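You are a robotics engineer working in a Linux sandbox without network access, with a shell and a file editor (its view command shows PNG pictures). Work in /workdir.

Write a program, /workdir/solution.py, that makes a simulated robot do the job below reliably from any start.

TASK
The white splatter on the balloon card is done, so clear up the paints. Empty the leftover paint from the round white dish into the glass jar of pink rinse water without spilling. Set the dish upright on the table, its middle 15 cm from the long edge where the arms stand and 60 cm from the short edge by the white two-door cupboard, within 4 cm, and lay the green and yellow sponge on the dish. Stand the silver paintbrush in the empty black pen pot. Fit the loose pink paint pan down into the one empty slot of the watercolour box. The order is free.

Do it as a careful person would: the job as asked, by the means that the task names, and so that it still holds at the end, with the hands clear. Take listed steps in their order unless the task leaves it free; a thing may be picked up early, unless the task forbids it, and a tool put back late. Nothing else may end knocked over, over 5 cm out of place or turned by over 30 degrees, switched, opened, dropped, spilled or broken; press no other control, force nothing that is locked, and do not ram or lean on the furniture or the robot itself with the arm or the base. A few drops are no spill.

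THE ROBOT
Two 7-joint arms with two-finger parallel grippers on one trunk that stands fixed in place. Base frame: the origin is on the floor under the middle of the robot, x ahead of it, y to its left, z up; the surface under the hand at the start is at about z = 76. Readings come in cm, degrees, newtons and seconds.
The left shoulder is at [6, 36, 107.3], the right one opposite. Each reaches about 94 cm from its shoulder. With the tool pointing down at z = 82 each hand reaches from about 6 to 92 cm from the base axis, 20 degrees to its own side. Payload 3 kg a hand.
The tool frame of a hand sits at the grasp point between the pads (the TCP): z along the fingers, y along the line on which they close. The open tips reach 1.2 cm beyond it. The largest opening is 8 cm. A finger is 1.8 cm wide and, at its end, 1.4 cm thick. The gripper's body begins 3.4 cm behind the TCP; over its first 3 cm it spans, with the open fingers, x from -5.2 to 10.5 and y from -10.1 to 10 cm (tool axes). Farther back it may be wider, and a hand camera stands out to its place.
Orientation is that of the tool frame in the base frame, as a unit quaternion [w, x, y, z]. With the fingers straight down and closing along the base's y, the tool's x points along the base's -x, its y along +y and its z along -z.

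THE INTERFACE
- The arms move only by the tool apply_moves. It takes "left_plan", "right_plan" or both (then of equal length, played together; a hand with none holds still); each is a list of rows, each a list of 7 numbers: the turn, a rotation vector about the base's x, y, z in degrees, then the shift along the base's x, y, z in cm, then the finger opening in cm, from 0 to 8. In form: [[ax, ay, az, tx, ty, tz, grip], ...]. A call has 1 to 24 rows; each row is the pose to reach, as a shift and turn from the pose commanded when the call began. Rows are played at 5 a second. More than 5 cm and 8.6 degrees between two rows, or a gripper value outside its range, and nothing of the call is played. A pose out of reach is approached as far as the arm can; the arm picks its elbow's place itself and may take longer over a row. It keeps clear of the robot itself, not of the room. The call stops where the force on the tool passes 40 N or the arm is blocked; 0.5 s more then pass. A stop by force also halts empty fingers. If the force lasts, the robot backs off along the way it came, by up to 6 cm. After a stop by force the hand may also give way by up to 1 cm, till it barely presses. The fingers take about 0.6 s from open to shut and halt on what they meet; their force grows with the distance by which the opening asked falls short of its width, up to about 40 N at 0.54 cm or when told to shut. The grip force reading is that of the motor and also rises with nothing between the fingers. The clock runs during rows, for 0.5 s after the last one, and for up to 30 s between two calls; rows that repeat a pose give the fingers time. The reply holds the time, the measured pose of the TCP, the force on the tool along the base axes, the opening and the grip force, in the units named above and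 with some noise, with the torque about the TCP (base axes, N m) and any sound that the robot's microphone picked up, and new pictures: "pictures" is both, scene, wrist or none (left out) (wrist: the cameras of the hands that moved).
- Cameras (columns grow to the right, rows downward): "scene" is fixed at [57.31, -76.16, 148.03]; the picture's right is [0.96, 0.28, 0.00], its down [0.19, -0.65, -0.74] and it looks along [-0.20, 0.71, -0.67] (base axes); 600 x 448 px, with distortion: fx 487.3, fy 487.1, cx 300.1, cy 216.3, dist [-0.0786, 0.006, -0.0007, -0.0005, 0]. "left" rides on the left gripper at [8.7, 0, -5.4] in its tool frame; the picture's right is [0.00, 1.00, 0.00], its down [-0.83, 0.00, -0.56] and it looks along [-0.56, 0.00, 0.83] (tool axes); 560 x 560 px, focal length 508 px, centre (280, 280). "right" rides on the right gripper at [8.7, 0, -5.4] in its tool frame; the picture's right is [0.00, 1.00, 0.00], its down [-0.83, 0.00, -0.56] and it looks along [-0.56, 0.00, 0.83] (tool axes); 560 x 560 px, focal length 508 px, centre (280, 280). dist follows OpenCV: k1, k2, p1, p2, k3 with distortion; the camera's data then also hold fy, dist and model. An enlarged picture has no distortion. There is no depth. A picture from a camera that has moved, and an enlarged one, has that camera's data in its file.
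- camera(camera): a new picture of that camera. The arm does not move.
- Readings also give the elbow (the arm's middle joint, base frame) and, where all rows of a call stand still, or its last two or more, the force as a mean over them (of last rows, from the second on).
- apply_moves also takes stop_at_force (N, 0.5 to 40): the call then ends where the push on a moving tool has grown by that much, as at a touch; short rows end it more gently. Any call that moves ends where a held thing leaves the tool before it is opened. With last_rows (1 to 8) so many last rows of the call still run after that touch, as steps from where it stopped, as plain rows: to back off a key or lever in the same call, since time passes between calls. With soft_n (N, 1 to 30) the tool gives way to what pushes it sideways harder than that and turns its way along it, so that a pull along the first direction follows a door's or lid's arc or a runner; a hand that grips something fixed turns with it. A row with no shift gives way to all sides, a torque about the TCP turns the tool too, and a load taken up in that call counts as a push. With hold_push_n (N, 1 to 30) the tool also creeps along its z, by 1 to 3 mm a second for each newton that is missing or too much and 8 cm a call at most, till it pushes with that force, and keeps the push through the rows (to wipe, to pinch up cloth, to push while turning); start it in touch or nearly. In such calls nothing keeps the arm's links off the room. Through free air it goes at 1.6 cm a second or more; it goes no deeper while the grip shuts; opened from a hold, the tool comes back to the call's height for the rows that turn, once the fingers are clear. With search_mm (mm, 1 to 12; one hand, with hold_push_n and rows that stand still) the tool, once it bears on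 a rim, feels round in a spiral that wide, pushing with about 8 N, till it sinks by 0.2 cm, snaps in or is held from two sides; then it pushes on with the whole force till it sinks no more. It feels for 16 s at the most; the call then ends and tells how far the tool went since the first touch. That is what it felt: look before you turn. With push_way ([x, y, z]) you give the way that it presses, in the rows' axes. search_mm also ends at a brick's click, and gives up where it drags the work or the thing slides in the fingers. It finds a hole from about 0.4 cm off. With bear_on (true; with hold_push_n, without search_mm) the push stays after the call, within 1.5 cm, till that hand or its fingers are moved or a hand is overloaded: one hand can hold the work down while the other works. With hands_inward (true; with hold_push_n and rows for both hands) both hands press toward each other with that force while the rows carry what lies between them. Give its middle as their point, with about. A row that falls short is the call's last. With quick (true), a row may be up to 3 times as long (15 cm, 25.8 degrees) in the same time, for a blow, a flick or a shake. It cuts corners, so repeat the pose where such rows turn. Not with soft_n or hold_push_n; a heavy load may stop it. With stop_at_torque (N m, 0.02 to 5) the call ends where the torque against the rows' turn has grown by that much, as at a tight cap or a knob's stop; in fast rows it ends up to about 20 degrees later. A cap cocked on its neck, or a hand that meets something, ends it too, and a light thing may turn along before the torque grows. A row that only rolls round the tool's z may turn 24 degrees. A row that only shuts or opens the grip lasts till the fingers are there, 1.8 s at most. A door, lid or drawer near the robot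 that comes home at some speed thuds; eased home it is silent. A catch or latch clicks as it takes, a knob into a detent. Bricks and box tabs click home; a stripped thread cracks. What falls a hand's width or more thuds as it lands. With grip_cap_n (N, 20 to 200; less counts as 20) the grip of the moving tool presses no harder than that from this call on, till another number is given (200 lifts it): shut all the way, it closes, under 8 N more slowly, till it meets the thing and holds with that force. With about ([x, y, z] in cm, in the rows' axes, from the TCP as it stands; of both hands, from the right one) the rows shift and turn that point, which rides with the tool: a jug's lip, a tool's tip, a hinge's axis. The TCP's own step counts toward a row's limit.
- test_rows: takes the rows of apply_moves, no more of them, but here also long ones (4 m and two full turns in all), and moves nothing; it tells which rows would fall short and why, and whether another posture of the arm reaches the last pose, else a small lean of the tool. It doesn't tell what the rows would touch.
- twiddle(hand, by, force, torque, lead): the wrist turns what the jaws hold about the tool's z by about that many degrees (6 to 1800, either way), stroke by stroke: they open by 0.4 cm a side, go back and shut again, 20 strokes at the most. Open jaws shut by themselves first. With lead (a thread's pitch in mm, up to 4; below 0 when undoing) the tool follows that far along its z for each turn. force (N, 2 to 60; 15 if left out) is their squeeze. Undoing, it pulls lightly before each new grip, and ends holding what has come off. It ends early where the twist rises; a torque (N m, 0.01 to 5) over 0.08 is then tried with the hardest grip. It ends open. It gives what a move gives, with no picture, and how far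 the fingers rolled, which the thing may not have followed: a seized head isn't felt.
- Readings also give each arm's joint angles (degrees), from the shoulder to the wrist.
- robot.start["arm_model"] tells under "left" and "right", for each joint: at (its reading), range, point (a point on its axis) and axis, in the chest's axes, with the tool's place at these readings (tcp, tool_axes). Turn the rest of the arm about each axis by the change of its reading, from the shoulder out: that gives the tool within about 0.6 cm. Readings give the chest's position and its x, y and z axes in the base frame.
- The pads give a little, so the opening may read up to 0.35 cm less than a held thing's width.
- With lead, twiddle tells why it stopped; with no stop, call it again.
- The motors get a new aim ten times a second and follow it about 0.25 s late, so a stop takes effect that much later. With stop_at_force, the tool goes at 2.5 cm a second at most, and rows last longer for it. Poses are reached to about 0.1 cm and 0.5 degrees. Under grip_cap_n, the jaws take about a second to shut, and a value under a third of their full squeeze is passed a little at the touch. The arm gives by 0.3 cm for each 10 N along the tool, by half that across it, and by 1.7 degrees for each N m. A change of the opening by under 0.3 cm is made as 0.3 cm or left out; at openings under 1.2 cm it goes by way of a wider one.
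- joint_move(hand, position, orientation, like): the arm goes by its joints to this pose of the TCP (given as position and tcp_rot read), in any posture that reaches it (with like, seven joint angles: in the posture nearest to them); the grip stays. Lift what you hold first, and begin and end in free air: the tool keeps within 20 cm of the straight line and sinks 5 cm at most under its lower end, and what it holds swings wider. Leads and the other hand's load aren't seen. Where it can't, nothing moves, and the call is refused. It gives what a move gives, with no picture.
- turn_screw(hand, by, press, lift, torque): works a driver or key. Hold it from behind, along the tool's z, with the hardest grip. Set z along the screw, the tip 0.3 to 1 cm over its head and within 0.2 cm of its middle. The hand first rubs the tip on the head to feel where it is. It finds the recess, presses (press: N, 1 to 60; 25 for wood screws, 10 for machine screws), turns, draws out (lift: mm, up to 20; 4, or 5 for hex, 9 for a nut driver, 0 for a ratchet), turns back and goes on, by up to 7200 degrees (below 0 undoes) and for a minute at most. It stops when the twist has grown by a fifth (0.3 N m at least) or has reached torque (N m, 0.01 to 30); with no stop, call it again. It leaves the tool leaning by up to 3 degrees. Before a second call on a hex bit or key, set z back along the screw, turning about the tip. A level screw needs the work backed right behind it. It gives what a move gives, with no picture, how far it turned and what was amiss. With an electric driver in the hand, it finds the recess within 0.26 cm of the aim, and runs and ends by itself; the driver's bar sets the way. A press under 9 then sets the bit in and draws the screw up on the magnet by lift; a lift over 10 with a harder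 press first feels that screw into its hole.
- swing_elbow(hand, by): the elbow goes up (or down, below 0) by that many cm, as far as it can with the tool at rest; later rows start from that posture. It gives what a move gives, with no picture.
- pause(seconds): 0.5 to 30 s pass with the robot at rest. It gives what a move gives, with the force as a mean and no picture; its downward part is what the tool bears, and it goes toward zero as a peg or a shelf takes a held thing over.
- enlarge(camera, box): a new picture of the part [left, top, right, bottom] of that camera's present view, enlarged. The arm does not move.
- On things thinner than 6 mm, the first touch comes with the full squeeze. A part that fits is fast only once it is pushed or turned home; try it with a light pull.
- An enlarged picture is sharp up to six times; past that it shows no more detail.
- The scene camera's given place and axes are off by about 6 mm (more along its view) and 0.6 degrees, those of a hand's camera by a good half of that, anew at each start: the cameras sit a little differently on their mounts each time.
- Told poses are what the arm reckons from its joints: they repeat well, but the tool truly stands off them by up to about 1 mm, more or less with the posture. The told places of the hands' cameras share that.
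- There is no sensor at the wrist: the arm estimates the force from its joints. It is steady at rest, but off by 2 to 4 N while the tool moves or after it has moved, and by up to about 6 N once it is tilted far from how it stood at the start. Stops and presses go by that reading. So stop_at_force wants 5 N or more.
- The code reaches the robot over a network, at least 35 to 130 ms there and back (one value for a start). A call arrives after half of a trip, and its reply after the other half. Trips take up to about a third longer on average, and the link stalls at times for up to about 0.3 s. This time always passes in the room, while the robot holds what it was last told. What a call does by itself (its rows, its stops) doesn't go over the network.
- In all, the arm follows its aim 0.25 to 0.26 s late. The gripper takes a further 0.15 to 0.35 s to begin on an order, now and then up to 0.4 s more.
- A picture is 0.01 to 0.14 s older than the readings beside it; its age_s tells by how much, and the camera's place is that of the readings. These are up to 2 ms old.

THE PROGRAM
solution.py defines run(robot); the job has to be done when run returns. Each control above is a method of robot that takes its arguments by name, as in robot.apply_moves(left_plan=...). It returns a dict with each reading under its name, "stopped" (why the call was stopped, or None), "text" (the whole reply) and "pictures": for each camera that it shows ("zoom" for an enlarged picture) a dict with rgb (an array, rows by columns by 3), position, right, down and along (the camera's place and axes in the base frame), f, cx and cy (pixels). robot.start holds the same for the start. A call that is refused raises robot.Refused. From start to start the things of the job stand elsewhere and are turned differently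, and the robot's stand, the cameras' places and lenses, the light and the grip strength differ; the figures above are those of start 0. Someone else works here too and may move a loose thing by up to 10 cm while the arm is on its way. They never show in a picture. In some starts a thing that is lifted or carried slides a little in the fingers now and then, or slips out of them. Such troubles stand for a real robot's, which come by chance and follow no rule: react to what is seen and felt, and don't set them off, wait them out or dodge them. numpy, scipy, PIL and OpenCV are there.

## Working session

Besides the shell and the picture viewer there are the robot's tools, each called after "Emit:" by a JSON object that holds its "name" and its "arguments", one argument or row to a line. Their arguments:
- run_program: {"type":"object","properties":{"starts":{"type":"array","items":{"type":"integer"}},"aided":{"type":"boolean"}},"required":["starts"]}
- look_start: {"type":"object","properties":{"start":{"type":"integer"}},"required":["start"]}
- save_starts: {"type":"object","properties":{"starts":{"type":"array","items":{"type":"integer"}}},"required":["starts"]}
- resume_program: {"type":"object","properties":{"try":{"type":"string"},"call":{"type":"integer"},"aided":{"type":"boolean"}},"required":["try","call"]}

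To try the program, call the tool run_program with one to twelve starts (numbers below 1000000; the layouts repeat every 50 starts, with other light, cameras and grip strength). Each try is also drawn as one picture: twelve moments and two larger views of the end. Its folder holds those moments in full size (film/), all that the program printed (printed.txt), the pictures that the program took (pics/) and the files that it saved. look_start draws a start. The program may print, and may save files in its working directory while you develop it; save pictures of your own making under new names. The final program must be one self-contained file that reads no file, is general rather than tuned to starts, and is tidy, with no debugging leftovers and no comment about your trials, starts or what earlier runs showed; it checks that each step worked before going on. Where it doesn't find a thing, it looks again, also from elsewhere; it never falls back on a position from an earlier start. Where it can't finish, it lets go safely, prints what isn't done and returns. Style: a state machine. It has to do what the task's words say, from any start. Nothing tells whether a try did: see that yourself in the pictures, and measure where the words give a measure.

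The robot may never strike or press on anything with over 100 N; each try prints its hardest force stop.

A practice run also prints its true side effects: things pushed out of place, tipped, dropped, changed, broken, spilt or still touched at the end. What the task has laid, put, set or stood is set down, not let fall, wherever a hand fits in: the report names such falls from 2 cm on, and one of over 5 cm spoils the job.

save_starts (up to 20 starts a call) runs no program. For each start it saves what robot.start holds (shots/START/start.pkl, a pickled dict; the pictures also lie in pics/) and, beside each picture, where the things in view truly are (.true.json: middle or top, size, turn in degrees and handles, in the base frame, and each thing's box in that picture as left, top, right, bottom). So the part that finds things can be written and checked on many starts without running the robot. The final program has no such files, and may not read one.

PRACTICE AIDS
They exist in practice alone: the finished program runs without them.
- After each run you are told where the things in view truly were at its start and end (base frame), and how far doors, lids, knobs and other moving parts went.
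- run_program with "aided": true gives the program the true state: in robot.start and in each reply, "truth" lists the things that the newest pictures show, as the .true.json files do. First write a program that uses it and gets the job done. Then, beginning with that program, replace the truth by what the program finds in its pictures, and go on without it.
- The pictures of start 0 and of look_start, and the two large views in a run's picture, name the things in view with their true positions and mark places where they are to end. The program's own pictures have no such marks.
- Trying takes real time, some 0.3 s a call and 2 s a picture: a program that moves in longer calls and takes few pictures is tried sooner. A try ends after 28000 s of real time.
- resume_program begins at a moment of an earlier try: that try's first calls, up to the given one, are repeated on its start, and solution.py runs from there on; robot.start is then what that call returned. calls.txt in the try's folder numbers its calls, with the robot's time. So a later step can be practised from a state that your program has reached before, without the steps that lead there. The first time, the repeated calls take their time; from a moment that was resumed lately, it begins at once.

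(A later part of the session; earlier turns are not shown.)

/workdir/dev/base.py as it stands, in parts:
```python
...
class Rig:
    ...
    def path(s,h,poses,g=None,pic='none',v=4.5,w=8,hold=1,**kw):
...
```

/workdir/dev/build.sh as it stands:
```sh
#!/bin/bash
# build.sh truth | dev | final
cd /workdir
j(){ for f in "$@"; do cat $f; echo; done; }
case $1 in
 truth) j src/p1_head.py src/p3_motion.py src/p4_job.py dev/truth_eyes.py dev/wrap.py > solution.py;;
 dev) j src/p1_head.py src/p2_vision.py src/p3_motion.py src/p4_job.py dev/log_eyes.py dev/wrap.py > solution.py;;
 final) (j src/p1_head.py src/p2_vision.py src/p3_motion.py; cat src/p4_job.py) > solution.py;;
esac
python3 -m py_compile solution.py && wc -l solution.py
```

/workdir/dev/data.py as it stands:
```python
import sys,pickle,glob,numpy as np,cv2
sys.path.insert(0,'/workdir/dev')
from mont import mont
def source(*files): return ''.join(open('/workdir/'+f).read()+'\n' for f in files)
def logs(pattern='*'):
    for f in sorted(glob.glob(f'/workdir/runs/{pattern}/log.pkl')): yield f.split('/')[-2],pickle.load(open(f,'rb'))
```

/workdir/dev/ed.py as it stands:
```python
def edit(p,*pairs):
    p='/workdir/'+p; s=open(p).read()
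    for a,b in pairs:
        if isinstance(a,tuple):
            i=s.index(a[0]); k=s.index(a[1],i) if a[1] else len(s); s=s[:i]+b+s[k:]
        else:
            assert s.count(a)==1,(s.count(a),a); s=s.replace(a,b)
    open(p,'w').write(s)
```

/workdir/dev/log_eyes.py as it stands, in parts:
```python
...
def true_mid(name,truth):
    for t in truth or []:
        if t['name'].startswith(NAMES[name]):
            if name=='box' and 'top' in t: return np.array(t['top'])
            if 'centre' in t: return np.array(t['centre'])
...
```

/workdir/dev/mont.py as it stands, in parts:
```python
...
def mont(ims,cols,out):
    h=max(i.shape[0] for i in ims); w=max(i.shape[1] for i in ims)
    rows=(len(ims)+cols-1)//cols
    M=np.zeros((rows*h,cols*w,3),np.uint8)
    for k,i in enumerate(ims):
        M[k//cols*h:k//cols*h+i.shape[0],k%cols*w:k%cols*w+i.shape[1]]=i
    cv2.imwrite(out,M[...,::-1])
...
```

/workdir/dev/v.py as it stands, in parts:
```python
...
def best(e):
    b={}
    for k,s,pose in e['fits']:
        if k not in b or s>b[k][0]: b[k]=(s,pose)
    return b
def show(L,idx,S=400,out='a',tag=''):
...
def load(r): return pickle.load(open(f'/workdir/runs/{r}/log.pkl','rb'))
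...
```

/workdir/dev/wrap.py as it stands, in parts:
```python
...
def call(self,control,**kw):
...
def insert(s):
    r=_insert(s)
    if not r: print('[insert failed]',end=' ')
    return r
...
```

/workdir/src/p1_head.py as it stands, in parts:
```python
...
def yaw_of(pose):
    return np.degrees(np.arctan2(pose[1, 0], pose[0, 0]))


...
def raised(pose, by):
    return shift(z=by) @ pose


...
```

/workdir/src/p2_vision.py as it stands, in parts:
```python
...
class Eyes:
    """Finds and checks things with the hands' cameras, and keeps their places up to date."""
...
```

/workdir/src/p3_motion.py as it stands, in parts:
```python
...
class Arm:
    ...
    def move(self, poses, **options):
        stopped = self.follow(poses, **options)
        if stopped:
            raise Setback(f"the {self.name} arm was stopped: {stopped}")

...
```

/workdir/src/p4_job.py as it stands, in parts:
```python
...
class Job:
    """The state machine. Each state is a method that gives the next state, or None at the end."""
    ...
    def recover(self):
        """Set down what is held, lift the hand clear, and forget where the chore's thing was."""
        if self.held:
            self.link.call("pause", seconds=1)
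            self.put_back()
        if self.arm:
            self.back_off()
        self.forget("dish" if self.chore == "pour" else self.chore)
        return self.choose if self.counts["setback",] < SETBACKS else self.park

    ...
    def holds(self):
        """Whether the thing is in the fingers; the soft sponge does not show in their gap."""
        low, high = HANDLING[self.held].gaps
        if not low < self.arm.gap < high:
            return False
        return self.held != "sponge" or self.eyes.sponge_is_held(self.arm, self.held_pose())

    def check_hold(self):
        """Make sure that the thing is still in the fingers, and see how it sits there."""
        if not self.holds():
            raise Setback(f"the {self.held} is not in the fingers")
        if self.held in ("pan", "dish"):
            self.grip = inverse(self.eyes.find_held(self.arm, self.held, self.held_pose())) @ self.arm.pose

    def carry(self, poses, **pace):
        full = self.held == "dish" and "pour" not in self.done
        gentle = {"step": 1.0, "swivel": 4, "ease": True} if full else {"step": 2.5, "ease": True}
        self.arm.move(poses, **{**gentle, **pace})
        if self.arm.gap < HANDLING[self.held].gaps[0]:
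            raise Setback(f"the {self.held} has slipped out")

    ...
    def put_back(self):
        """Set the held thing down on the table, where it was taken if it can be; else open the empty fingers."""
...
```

```bash
cd /workdir; export OMP_NUM_THREADS=1 OPENBLAS_NUM_THREADS=1; python3 - <<'EOF'
import sys; sys.path.insert(0,'dev')
from v import *
L=load('046_start189')
for i in (52,53,54,55):
    e=L[i]; print(i,e['call'],e['arm'],'tool',e['tool'][:3,3],'z axis',e['tool'][:3,2],'brush est',carry(best(e)['brush'][1],(11.05,0,0)),yaw_of(best(e)['brush'][1]),'true',true_mid('brush',e['truth']))
L2=load('046_start133')
for i in range(13,39):
    e=L2[i]; b=best(e); 
    s=true_mid('box',e['truth']); p=true_mid('pan',e['truth'])
    print(i,e['call'],e['mode'],'tool',e['tool'][:3,3],'gap %.2f'%e['gap'],'true pan',p,'slot',s,'held',None if not e['held'] else carry(e['held'][1],(0,0,.55)), 'slot est',e['places']['box'][:3,3],'%.1f'%yaw_of(e['places']['box']), [ (t['name'][:4],t.get('turn',t.get('yaw'))) for t in e['truth'] or [] if t['name'].startswith(('rose','slot'))])
ims=show(L,[53,54],420,None)+show(L2,[17,19,23,25,29,31],420,None)
mont(ims,4,'/workdir/view/a.png')
EOF
```

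```text
52 224 right tool [ 77.47 -12.05  91.98] z axis [-0.   -0.04 -1.  ] brush est [ 76.98 -15.38  77.69] 91.96237493598639 true [ 77.1 -15.4  77.7]
53 226 right tool [ 76.91 -12.9   81.99] z axis [ 0.   -0.04 -1.  ] brush est [ 77.   -15.77  77.52] 91.84524038683243 true [ 77.1 -15.4  77.7]
54 255 left tool [47.83 -6.36 91.  ] z axis [ 0.19  0.19 -0.96] brush est [51.86 -1.92 76.54] -135.2480828541239 true [51.8 -2.1 76.5]
55 257 left tool [49.45 -4.24 81.33] z axis [ 0.19  0.19 -0.96] brush est [52.02 -1.86 76.49] -135.1763523631104 true [51.8 -2.1 76.5]
13 66 find_held tool [ 31.76 -38.88  81.03] gap 5.35 true pan [ 31.9 -39.3  79.6] slot [78.6 -5.  76.8] held [ 31.85 -39.28  79.53] slot est [78.76 -4.9  77.95] 29.8 [('rose', -168.0), ('slot', -60.0)]
14 70 find_held tool [70.62 -5.66 85.41] gap 5.35 true pan [71.  -5.4 83.9] slot [78.6 -5.  76.8] held [71.   -5.37 84.03] slot est [78.76 -4.9  77.95] 29.8 [('rose', -60.0), ('slot', -60.0)]
15 71 watch tool [ 16.58 -64.66 102.91] gap 7.59 true pan [71.  -5.4 83.9] slot [78.6 -5.  76.8] held [71.   -5.37 84.03] slot est [78.76 -4.9  77.95] 29.8 [('rose', -60.0), ('slot', -60.0)]
16 72 look_at tool [70.62 -5.66 85.41] gap 5.35 true pan [71.  -5.4 83.9] slot [78.6 -5.  76.8] held [71.   -5.37 84.03] slot est [78.76 -4.9  77.95] 29.8 [('rose', -60.0), ('slot', -60.0)]
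17 74 find_held tool [78.44 -5.38 81.05] gap 5.35 true pan [78.8 -5.1 79.6] slot [78.6 -5.  76.8] held [78.83 -5.08 79.67] slot est [78.57 -4.97 77.96] 29.8 [('rose', -60.0), ('slot', -60.0)]
18 75 look_at tool [78.44 -5.38 81.05] gap 5.35 true pan [78.8 -5.1 79.6] slot [78.6 -5.  76.8] held [78.93 -5.08 79.6 ] slot est [78.57 -4.97 77.96] 29.8 [('rose', -60.0), ('slot', -60.0)]
19 80 find_held tool [77.97 -5.32 79.92] gap 5.35 true pan [78.3 -5.1 78.4] slot [78.3 -5.1 76.8] held [78.37 -5.06 78.43] slot est [78.57 -4.97 77.96] 29.8 [('rose', -60.0), ('slot', -61.0)]
20 84 find_held tool [70.82 -5.53 85.6 ] gap 5.35 true pan [71.2 -5.3 84.1] slot [78.4 -5.1 76.8] held [71.23 -5.28 84.11] slot est [78.57 -4.97 77.96] 29.8 [('rose', -60.0), ('slot', -61.0)]
21 85 watch tool [ 16.58 -64.67 102.91] gap 7.59 true pan [71.2 -5.3 84.1] slot [78.4 -5.1 76.8] held [71.23 -5.28 84.11] slot est [78.57 -4.97 77.96] 29.8 [('rose', -60.0), ('slot', -61.0)]
22 86 look_at tool [70.82 -5.53 85.6 ] gap 5.35 true pan [71.2 -5.3 84.1] slot [78.4 -5.1 76.8] held [71.23 -5.28 84.11] slot est [78.57 -4.97 77.96] 29.8 [('rose', -60.0), ('slot', -61.0)]
23 88 find_held tool [78.41 -5.27 81.2 ] gap 5.35 true pan [78.7 -5.1 79.7] slot [78.4 -5.1 76.8] held [78.81 -5.02 79.71] slot est [78.42 -4.94 77.95] 30.0 [('rose', -60.0), ('slot', -61.0)]
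24 89 look_at tool [78.41 -5.27 81.2 ] gap 5.35 true pan [78.7 -5.1 79.7] slot [78.4 -5.1 76.8] held [78.81 -5.02 79.71] slot est [78.42 -4.94 77.95] 30.0 [('rose', -60.0), ('slot', -61.0)]
25 94 find_held tool [77.65 -5.14 79.87] gap 5.35 true pan [78.  -4.9 78.4] slot [78.  -5.  76.8] held [78.05 -4.89 78.38] slot est [78.42 -4.94 77.95] 30.0 [('rose', -60.0), ('slot', -61.0)]
26 98 find_held tool [70.8  -5.51 85.55] gap 5.35 true pan [71.1 -5.3 83.9] slot [78.  -5.  76.8] held [71.2  -5.25 84.06] slot est [78.42 -4.94 77.95] 30.0 [('rose', -60.0), ('slot', -61.0)]
27 99 watch tool [ 16.57 -64.67 102.92] gap 7.59 true pan [71.1 -5.3 83.9] slot [78.  -5.  76.8] held [71.22 -5.24 83.98] slot est [78.42 -4.94 77.95] 30.0 [('rose', -60.0), ('slot', -61.0)]
28 100 look_at tool [70.8  -5.51 85.55] gap 5.35 true pan [71.1 -5.3 83.9] slot [78.  -5.  76.8] held [71.22 -5.24 83.98] slot est [78.42 -4.94 77.95] 30.0 [('rose', -60.0), ('slot', -61.0)]
29 102 find_held tool [77.86 -5.18 81.16] gap 5.35 true pan [78.2 -5.  79.5] slot [78.  -5.  76.8] held [78.29 -4.92 79.59] slot est [78.02 -4.82 77.91] 30.1 [('rose', -60.0), ('slot', -61.0)]
30 103 look_at tool [77.86 -5.18 81.16] gap 5.35 true pan [78.2 -5.  79.5] slot [78.  -5.  76.8] held [78.29 -4.92 79.59] slot est [78.02 -4.82 77.91] 30.1 [('rose', -60.0), ('slot', -61.0)]
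31 109 find_held tool [77.06 -5.06 80.06] gap 5.35 true pan [77.4 -4.8 78.5] slot [78.  -5.  76.8] held [77.47 -4.79 78.49] slot est [78.02 -4.82 77.91] 30.1 [('rose', -60.0), ('slot', -61.0)]
32 113 find_held tool [70.34 -5.45 85.63] gap 5.35 true pan [70.7 -5.2 84. ] slot [78.  -5.  76.8] held [70.76 -5.17 84.06] slot est [78.02 -4.82 77.91] 30.1 [('rose', -60.0), ('slot', -61.0)]
33 114 watch tool [ 16.57 -64.67 102.91] gap 7.59 true pan [70.7 -5.2 84. ] slot [78.  -5.  76.8] held [70.76 -5.17 84.06] slot est [78.02 -4.82 77.91] 30.1 [('rose', -60.0), ('slot', -61.0)]
34 115 look_at tool [70.34 -5.45 85.63] gap 5.35 true pan [70.7 -5.2 84. ] slot [78.  -5.  76.8] held [70.76 -5.17 84.06] slot est [78.02 -4.82 77.91] 30.1 [('rose', -60.0), ('slot', -61.0)]
35 117 find_held tool [77.97 -5.2  81.36] gap 5.35 true pan [78.3 -5.  79.8] slot [78.  -5.  76.8] held [78.4  -4.94 79.79] slot est [78.06 -4.87 78.03] 29.8 [('rose', -60.0), ('slot', -61.0)]
36 118 look_at tool [77.97 -5.2  81.36] gap 5.35 true pan [78.3 -5.  79.8] slot [78.  -5.  76.8] held [78.4  -4.94 79.79] slot est [78.06 -4.87 78.03] 29.8 [('rose', -60.0), ('slot', -61.0)]
37 124 find_held tool [77.25 -5.06 79.49] gap 5.35 true pan [77.6 -4.9 77.9] slot [77.6 -4.9 76.8] held [77.68 -4.8  77.92] slot est [78.06 -4.87 78.03] 29.8 [('rose', -60.0), ('slot', -61.0)]
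38 139 look_at tool [73.22 -7.64 92.21] gap 7.59 true pan [77.6 -4.8 77.4] slot [77.6 -4.8 76.8] held None slot est [78.06 -4.87 78.03] 29.8 [('rose', -61.0), ('slot', -60.0)]
```

View /workdir/view/a.png

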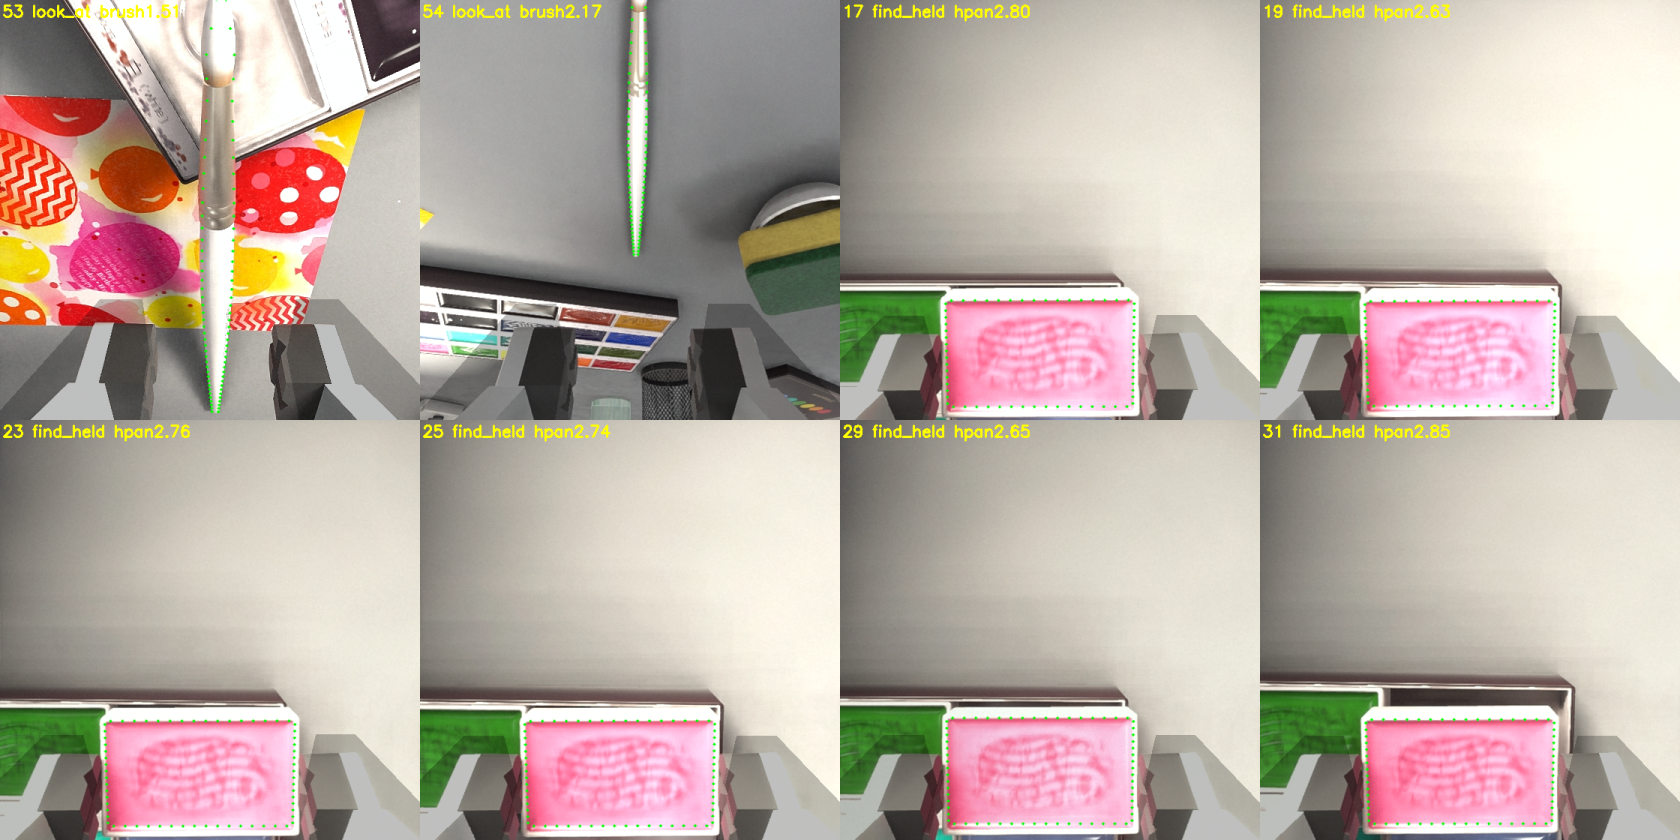

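```bash
cd /workdir; sed -n 73,129p runs/046_start133/calls.txt | cut -c1-150 | tr '\n' ';'; echo; echo; sed -n 46,78p runs/046_start136/calls.txt | tr '\n' ';'; echo; echo;  sed -n 47,64p runs/046_start134/calls.txt | tr '\n' ';'; grep -c "insert failed" runs/04[3-6]*/printed.txt | grep -v ":0"
```

```text
73 119.6 s apply_moves;74 119.7 s camera;75 120.0 s camera;76 121.6 s apply_moves;77 125.3 s apply_moves;78 130.0 s apply_moves;79 133.8 s apply_moves;80 133.9 s camera;81 135.9 s apply_moves;82 136.0 s test_rows;83 138.1 s apply_moves;84 138.2 s camera;85 138.5 s camera;86 138.6 s camera;87 140.9 s apply_moves;88 140.9 s camera;89 141.3 s camera;90 143.3 s apply_moves;91 146.4 s apply_moves;92 151.8 s apply_moves;93 156.3 s apply_moves;94 156.3 s camera;95 158.3 s apply_moves;96 158.4 s test_rows;97 160.6 s apply_moves;98 160.6 s camera;99 160.9 s camera;100 161.0 s camera;101 163.3 s apply_moves;102 163.3 s camera;103 163.7 s camera;104 165.5 s apply_moves;105 168.3 s apply_moves;106 172.6 s apply_moves;107 176.9 s apply_moves;108 180.6 s apply_moves;109 180.6 s camera;110 182.8 s apply_moves;111 182.9 s test_rows;112 185.0 s apply_moves;113 185.0 s camera;114 185.4 s camera;115 185.4 s camera;116 187.8 s apply_moves;117 187.8 s camera;118 188.1 s camera;119 190.0 s apply_moves;120 193.5 s apply_moves;121 197.8 s apply_moves;122 202.2 s apply_moves;123 206.4 s apply_moves;124 206.4 s camera;125 207.7 s apply_moves;126 209.4 s apply_moves;127 211.2 s apply_moves;128 212.7 s apply_moves;129 214.5 s joint_move;

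46 84.2 s apply_moves;47 87.4 s apply_moves;48 87.5 s camera;49 88.0 s camera;50 88.1 s camera;51 90.3 s apply_moves;52 90.4 s camera;53 90.8 s camera;54 92.7 s apply_moves;55 96.3 s apply_moves;56 101.1 s apply_moves;57 104.8 s apply_moves;58 105.0 s camera;59 107.1 s apply_moves;60 107.2 s test_rows;61 109.4 s apply_moves;62 109.6 s camera;63 110.0 s camera;64 110.1 s camera;65 112.3 s apply_moves;66 112.5 s camera;67 112.9 s camera;68 115.0 s apply_moves;69 118.4 s apply_moves;70 123.8 s apply_moves;71 129.2 s apply_moves;72 129.4 s camera;73 130.7 s apply_moves;74 132.5 s apply_moves;75 134.5 s apply_moves;76 136.2 s apply_moves;77 137.2 s joint_move;78 138.8 s joint_move;

47 86.1 s apply_moves;48 86.2 s camera;49 86.5 s camera;50 86.7 s camera;51 88.8 s apply_moves;52 88.9 s camera;53 89.3 s camera;54 91.5 s apply_moves;55 94.7 s apply_moves;56 99.4 s apply_moves;57 104.3 s apply_moves;58 104.4 s camera;59 105.7 s apply_moves;60 107.5 s apply_moves;61 109.5 s apply_moves;62 111.0 s apply_moves;63 112.0 s joint_move;64 113.6 s joint_move;runs/046_start133/printed.txt:1
runs/046_start136/printed.txt:1
```

```bash
cd /workdir; cat > solution.py <<'EOF'
import numpy as np
def run(robot):
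    s=robot.start
    print(s['right_position'],s['right_tcp_rot'],s['right_wrist_force'],s['right_finger_gap'],s['right_joint angles'])
    rows=[[0,0,0,0,0,-3.4*(i+1)/23,0] for i in range(23)]
    r=robot.apply_moves(right_plan=rows+rows[-1:],stop_at_force=5,pictures='both')
    print(r['text'])
EOF
```

```text
(no output)
```

Emit:
{"name": "resume_program", "arguments": {
  "try": "046_start189",
  "call": 236,
  "aided": true
}}

```text
start 189: the program ran to its end; ended at 406 s after 1 calls; force stops 0; side effects: round brush is still touched; picture: runs/047_start189/film.png
truly, at the start (base frame, cm): rose paint pan middle [50.7, -31.5, 76.6], turned 70.0 degrees; slot of the rose pan in the watercolour box top [88.6, 0.0, 76.8], turned -60.0 degrees; mixing dish middle [42.0, 4.0, 77.4], turned 5.0 degrees; rinsing jar middle [38.1, 33.4, 81.0], turned -165.0 degrees; craft table top [77.0, -15.0, 76.0], turned -90.0 degrees; round paintbrush middle [77.6, -15.2, 77.7], turned 90.0 degrees; pen pot top [77.4, 30.2, 76.4], turned 6.0 degrees; sponge middle [39.7, -6.7, 77.6]
truly, at the end (base frame, cm): rose paint pan middle [87.7, 0.0, 77.4], turned -61.0 degrees; slot of the rose pan in the watercolour box top [87.8, 0.0, 76.8], turned -61.0 degrees; mixing dish middle [47.3, 10.1, 77.4], turned -17.0 degrees; rinsing jar middle [38.1, 33.4, 81.0], turned -165.0 degrees; craft table top [77.0, -15.0, 76.0], turned -90.0 degrees; round paintbrush middle [51.9, -2.3, 77.4], turned -135.0 degrees; pen pot top [77.4, 30.2, 76.4], turned 6.0 degrees; sponge middle [47.1, 10.2, 80.4]; rust paint pan middle [68.7, 8.1, 77.4], turned -61.0 degrees; sepia paint pan middle [71.4, 3.3, 77.4], turned -61.0 degrees; ochre paint pan middle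 [66.0, 12.9, 77.3], turned -61.0 degrees; black paint pan middle [74.1, -1.4, 77.4], turned -61.0 degrees; balloon card middle [73.8, -13.7, 76.0], turned -90.0 degrees; violet paint pan middle [72.4, 10.2, 77.4], turned -61.0 degrees; navy paint pan middle [75.1, 5.4, 77.4], turned -61.0 degrees; white paint pan middle [76.7, -6.2, 77.4], turned -61.0 degrees
[50.51, -3.68, 78.6] [0.069, -0.379, 0.922, 0.029] [1.1, 0.4, 1.6] 0.99 [52.5, 29.9, -13.0, 129.9, 30.1, 14.0, -31.8]
clock: 406.5
left_position: [13.78, 70.53, 102.25]
left_tcp_rot: [0.351, 0.578, -0.306, 0.67]
left_wrist_force: [4.2, 4.5, 2.4]
left_torque: [0.4, 0.31, -0.67]
left_finger_gap: 7.96
left_grasp_force: 0.0
left_joint angles: [-97.2, 25.1, -0.8, 116.7, 36.0, 131.6, 21.0]
left_elbow: [3.3, 56.7, 132.39]
right_position: [50.5, -3.68, 77.36]
right_tcp_rot: [0.069, -0.379, 0.922, 0.029]
right_wrist_force: [1.7, 0.1, 0.5]
right_torque: [0.14, 0.09, 0.01]
right_finger_gap: 0.99
right_grasp_force: 21.6
right_joint angles: [51.2, 31.7, -11.5, 129.2, 30.9, 12.7, -32.5]
right_elbow: [21.99, -18.69, 129.89]
right joints allow a turn about the tool's z of: [170.0, -240.0]
chest position: [0.0, -0.01, 107.28]
chest axes: [[1.0, 0.0, 0.0], [0.0, 1.0, 0.0], [0.0, 0.0, 1.0]]
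stopped in row 11 (right hand): the force on the tool changed by as much as was asked; the commanded pose now lies on the row's line, as far along as the tool got
```

```bash
cd /workdir; cat > dev/regrip.py <<'EOF'
_fh2=Eyes.find_held
def fh2(s,arm,name,expected):
    q=_fh2(s,arm,name,expected)
    if name=='dish' and not hasattr(s,'once'): s.once=1; return raised(q,-0.6)
    return q
Eyes.find_held=fh2
Job.take_pan=lambda s:(s.done.add('pan'),s.choose)[1]
Job.take_sponge=lambda s:None
EOF
bash dev/build.sh dev; cat dev/regrip.py >> solution.py
```

```text
1868 solution.py
```

Emit:
{"name": "run_program", "arguments": {
  "starts": [209,210],
  "aided": true
}}

```text
start 209: the program ran to its end; ended at 185 s after 104 calls; force stops 0; side effects: none; picture: runs/048_start209/film.png
truly, at the start (base frame, cm): rose paint pan middle [36.2, -32.8, 76.6], turned -112.0 degrees; slot of the rose pan in the watercolour box top [73.6, 0.0, 76.8], turned -60.0 degrees; mixing dish middle [23.1, -0.6, 77.4], turned -84.0 degrees; rinsing jar middle [22.8, 30.4, 81.0], turned -38.0 degrees; craft table top [62.0, -15.0, 76.0], turned -90.0 degrees; round paintbrush middle [62.6, -15.2, 77.7], turned 90.0 degrees; sponge middle [31.1, -17.5, 77.6]
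truly, at the end (base frame, cm): rose paint pan middle [36.2, -32.8, 76.6], turned -112.0 degrees; slot of the rose pan in the watercolour box top [73.6, 0.0, 76.8], turned -60.0 degrees; mixing dish middle [32.6, 11.0, 77.4], turned -131.0 degrees; rinsing jar middle [22.8, 30.4, 81.0], turned -38.0 degrees; craft table top [62.0, -15.0, 76.0], turned -90.0 degrees; round paintbrush middle [62.6, -15.2, 77.7], turned 90.0 degrees; pen pot top [36.2, 39.2, 76.4], turned -176.0 degrees; sponge middle [31.1, -17.5, 77.6]; ochre paint pan middle [51.7, 12.8, 77.3], turned -60.0 degrees; rust paint pan middle [54.4, 8.0, 77.4], turned -60.0 degrees; cobalt paint pan middle [55.4, 14.9, 77.3], turned -60.0 degrees; violet paint pan middle [58.1, 10.1, 77.4], turned -60.0 degrees; sepia paint pan middle [57.1, 3.3, 77.4], turned -60.0 degrees; olive paint pan middle [59.0, 17.0, 77.3], turned -60.0 degrees; navy paint pan middle [60.8, 5.3, 77.4], turned -60.0 degrees; pine paint pan middle [61.7, 12.2, 77.4], turned -60.0 degrees
truly, parts that move: tags drawer slides from 0 (shut) to 105 (open) mm: 0 at the start, 0 to 0 on the way, 0 at the end
[cam 1.09 [-0.1 -0.   0.2]] [cam 1.18 [ 0.1  0.1 -0.7]] @31:take_dish pour: the dish has slid down in the fingers
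@49:recover @49:take_dish @65:pour @88:set_dish Not done: lay the sponge on the dish
Not done: stand the brush in the pot
calls 104 wall 211 cpu 29

start 210: the program ran to its end; ended at 194 s after 107 calls; force stops 0; side effects: none; picture: runs/048_start210/film.png
truly, at the start (base frame, cm): rose paint pan middle [40.1, 9.1, 76.6], turned 109.0 degrees; slot of the rose pan in the watercolour box top [73.6, 0.0, 76.8], turned -60.0 degrees; mixing dish middle [26.4, 4.8, 77.4], turned 166.0 degrees; rinsing jar middle [32.1, 35.1, 81.0], turned 167.0 degrees; craft table top [62.0, -15.0, 76.0], turned -90.0 degrees; round paintbrush middle [62.6, -15.2, 77.7], turned 90.0 degrees; pen pot top [43.9, 29.2, 76.4], turned -113.0 degrees; sponge middle [25.6, -12.7, 77.6]; pen pot middle [43.9, 29.2, 80.9], turned -113.0 degrees; balloon card middle [59.6, -13.8, 76.0], turned -90.0 degrees; white paint pan middle [62.6, -6.3, 77.4], turned -60.0 degrees; purple paint pan middle [66.2, -4.2, 77.4], turned -60.0 degrees; black paint pan middle [59.8, -1.5, 77.4], turned -60.0 degrees; cobalt paint pan middle [55.4, 14.9, 77.3], turned -60.0 degrees; ochre paint pan middle [51.7, 12.8, 77.3], turned -60.0 degrees; olive paint pan middle [59.0, 17.0, 77.3], turned -60.0 degrees
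truly, at the end (base frame, cm): rose paint pan middle [40.4, 9.2, 76.6], turned 111.0 degrees; slot of the rose pan in the watercolour box top [73.6, 0.0, 76.8], turned -60.0 degrees; mixing dish middle [33.2, 10.3, 77.4], turned 146.0 degrees; rinsing jar middle [32.1, 35.1, 81.0], turned 167.0 degrees; craft table top [62.0, -15.0, 76.0], turned -90.0 degrees; round paintbrush middle [62.6, -15.2, 77.7], turned 90.0 degrees; pen pot top [43.9, 29.2, 76.4], turned -113.0 degrees; sponge middle [25.6, -12.7, 77.6]; ochre paint pan middle [51.7, 12.8, 77.3], turned -60.0 degrees; rust paint pan middle [54.4, 8.0, 77.4], turned -60.0 degrees; pen pot middle [43.9, 29.2, 80.9], turned -113.0 degrees; cobalt paint pan middle [55.4, 14.9, 77.3], turned -60.0 degrees; sepia paint pan middle [57.1, 3.3, 77.4], turned -60.0 degrees; violet paint pan middle [58.1, 10.1, 77.4], turned -60.0 degrees; navy paint pan middle [60.8, 5.3, 77.4], turned -60.0 degrees; black paint pan middle [59.8, -1.5, 77.4], turned -60.0 degrees
truly, parts that move: water mister trigger turns from 0 (shut) to 20 (open) degrees: -0 at the start, -0 to -0 on the way, -0 at the end
[cam 1.10 [ 0.3 -0.1  0.2]] [cam 1.16 [ 0.1  0.2 -0.1]] @31:take_dish pour: the dish has slid down in the fingers
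@54:recover @54:take_dish @70:pour @93:set_dish Not done: lay the sponge on the dish
Not done: stand the brush in the pot
calls 107 wall 171 cpu 29
```

```bash
cd /workdir/dev; python3 - <<'EOF'
from ed import edit
edit('src/p4_job.py',
('''            self.link.call("pause", seconds=1)
            self.put_back()
''','''            self.link.call("pause", seconds=1)
            if self.holds_paint() and not self.holds():
                print("pour: the dish fell with paint in it, and some may have been spilt")
            self.put_back()
'''),
('''        full = self.held == "dish" and "pour" not in self.done
        gentle = {"step": 1.0, "swivel": 4, "ease": True} if full else {"step": 2.5, "ease": True}
        self.arm.move(poses, **{**gentle, **pace})
''','''        gentle = {"step": 1.0, "swivel": 4} if self.holds_paint() else {"step": 2.5}
        self.arm.move(poses, **{"ease": True, **gentle, **pace})
'''),
('''    def check_hold(self):
''','''    def holds_paint(self):
        return self.held == "dish" and "pour" not in self.done

    def check_hold(self):
'''))
EOF
cd ..; rm -rf runs/*/pics; bash dev/build.sh final; awk 'length>120' solution.py; python3 -m pyflakes solution.py 2>&1 | head; python3 - <<'EOF'
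import ast,re,collections
s=open('/workdir/solution.py').read(); t=ast.parse(s)
names=[n.name for n in ast.walk(t) if isinstance(n,(ast.FunctionDef,ast.ClassDef))]
for n in t.body:
    if isinstance(n,ast.Assign):
        names+=[x.id for x in ast.walk(n.targets[0]) if isinstance(x,ast.Name)]
    if isinstance(n,(ast.Import,ast.ImportFrom)): names+=[a.asname or a.name for a in n.names]
print('unused:',[n for n in names if len(re.findall(r'\b%s\b'%n,s))<2])
EOF
grep -nE "truth|open\(|pickle|imwrite|TODO|start [0-9]|debug" solution.py; grep -n "print(" solution.py; grep -n "#" solution.py | cut -c1-170
```

```text
1773 solution.py
python3.13: No module named pyflakes
unused: []
1140:                print(f"{self.chore}: {setback}")
1144:                print("Not done:", words)
1329:            print(f"inspect: the {chore} is not where it was put")
1340:                print("pour: the dish fell with paint in it, and some may have been spilt")
1479:        print(f"{self.chore}: the {target} may have been moved")
1575:                print(f"{self.chore}: the {name} is not where it was seen")
1683:                print(f"putting the {name} back: {setback}")
14:# ======================================================================== shapes
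17:DISH_GOAL = (15.0, -60.0)       # from the table's corner between the arms' edge and the cupboard's
26:BOX_MIDDLE, BOX_HALF = (-6.7, 11.0), (8.6, 14.0)    # in the frame of the empty slot
27:SYMMETRY = {"pan": 180.0, "sponge": 180.0, "dish": 1e-6, "jar": 1e-6, "pot": 1e-6}    # periods of the yaw
29:# Furniture and supplies that the arms keep clear of, from the same corner of the table:
30:# (x from, x to, y from, y to, z from, z to), with z from the table top.
32:    (56, 90, -75, -53, 47, 58),     # head of the tall lamp
33:    (66, 90, -55, -14, 23, 37),     # panel lamp
34:    (58, 66, -39, -31, 0, 9),       # jar of clean water
35:    (51, 90, -21, 0, 0, 22),        # brush pot and bottles
36:    (74, 90, -109, -73, 0, 17),     # chest of drawers
37:    (57, 65, -110, -79, 0, 2),      # ink pads
38:    (30, 48, -31, -2, 0, 1.5),      # lid of the watercolour box
39:    (34, 72, -170, -116, 0, 9),     # stamps and heat tool
40:    (30, 90, 2, 60, 0, 28),         # cupboard
41:    (84, 99, -170, 60, 0, 99),      # wall
43:# Until that corner has been seen, the arms stay near the robot and high; these x and y are in the base frame.
47:# An upright body: a rectangle of half sides `half` round `pose`, grown by `radius`.
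145:# ======================================================================== vision
147:# What a thing looks like, in its own frame. The outline has a row (point, tangent, offset to the right)
148:# for each spot on an edge; a patch is (such rows, picture layer, weight). A match needs `enough` score.
153:# Colour layers: middle hue, half width, least and most saturation.
158:WASHED_OUT = {"pink": (-10, 10, -0.15), "wood": (10, 10, -0.09)}    # what glare does to the first three
159:# The pans of the box by their layers, row by row from the empty slot.
162:# The brush's radius along its length, from the end of the handle.
165:# The dish's outer radius at heights from its foot.
278:# Points whose hull holds a thing, or a finger beside the middle of its pad.
287:# How each thing is searched for: its colour, the point that has this colour, and the yaws to try.
487:        if name == "corner":        # it is near the robot, on its left
522:    if name in ("pan", "sponge") and best.score:      # after a fall it may lean against something
648:# ======================================================================== motion
654:CAMERA = shift(8.7, 0, -5.4) @ turn(Y, -CAMERA_PITCH) @ turn(Z, 90)     # in the tool frame
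655:# The hand and wrist as spheres (x, y, z, radius) in the tool frame.
662:# Joint angles of an idle arm: out to its side, with the hand's camera looking back over the table.
805:        self.dazzled = False        # its camera has given a picture that was much overexposed
1010:# ======================================================================== the job
1012:# How a thing is handled: the finger openings before and in the grip, the finger gaps that mean it
1013:# is held, the level on which it is carried, and where the hand's camera can see past it.
1021:# A way to handle a thing: its pose at the start, the tool's pose on it, and its pose on the target.
1025:SLOT_REACH = 86.0       # the farthest from its shoulder, on the level, that the right hand can fit the pan
1026:# Points of the table to look down on, as (arm, x, y).
1032:ATTEMPTS, SETBACKS = 5, 25       # the most for one chore, and for the whole job
1150:    # ---- states
1352:    # ---- what is where
1412:    # ---- looking
1482:    # ---- routes
1524:    # ---- handling
```

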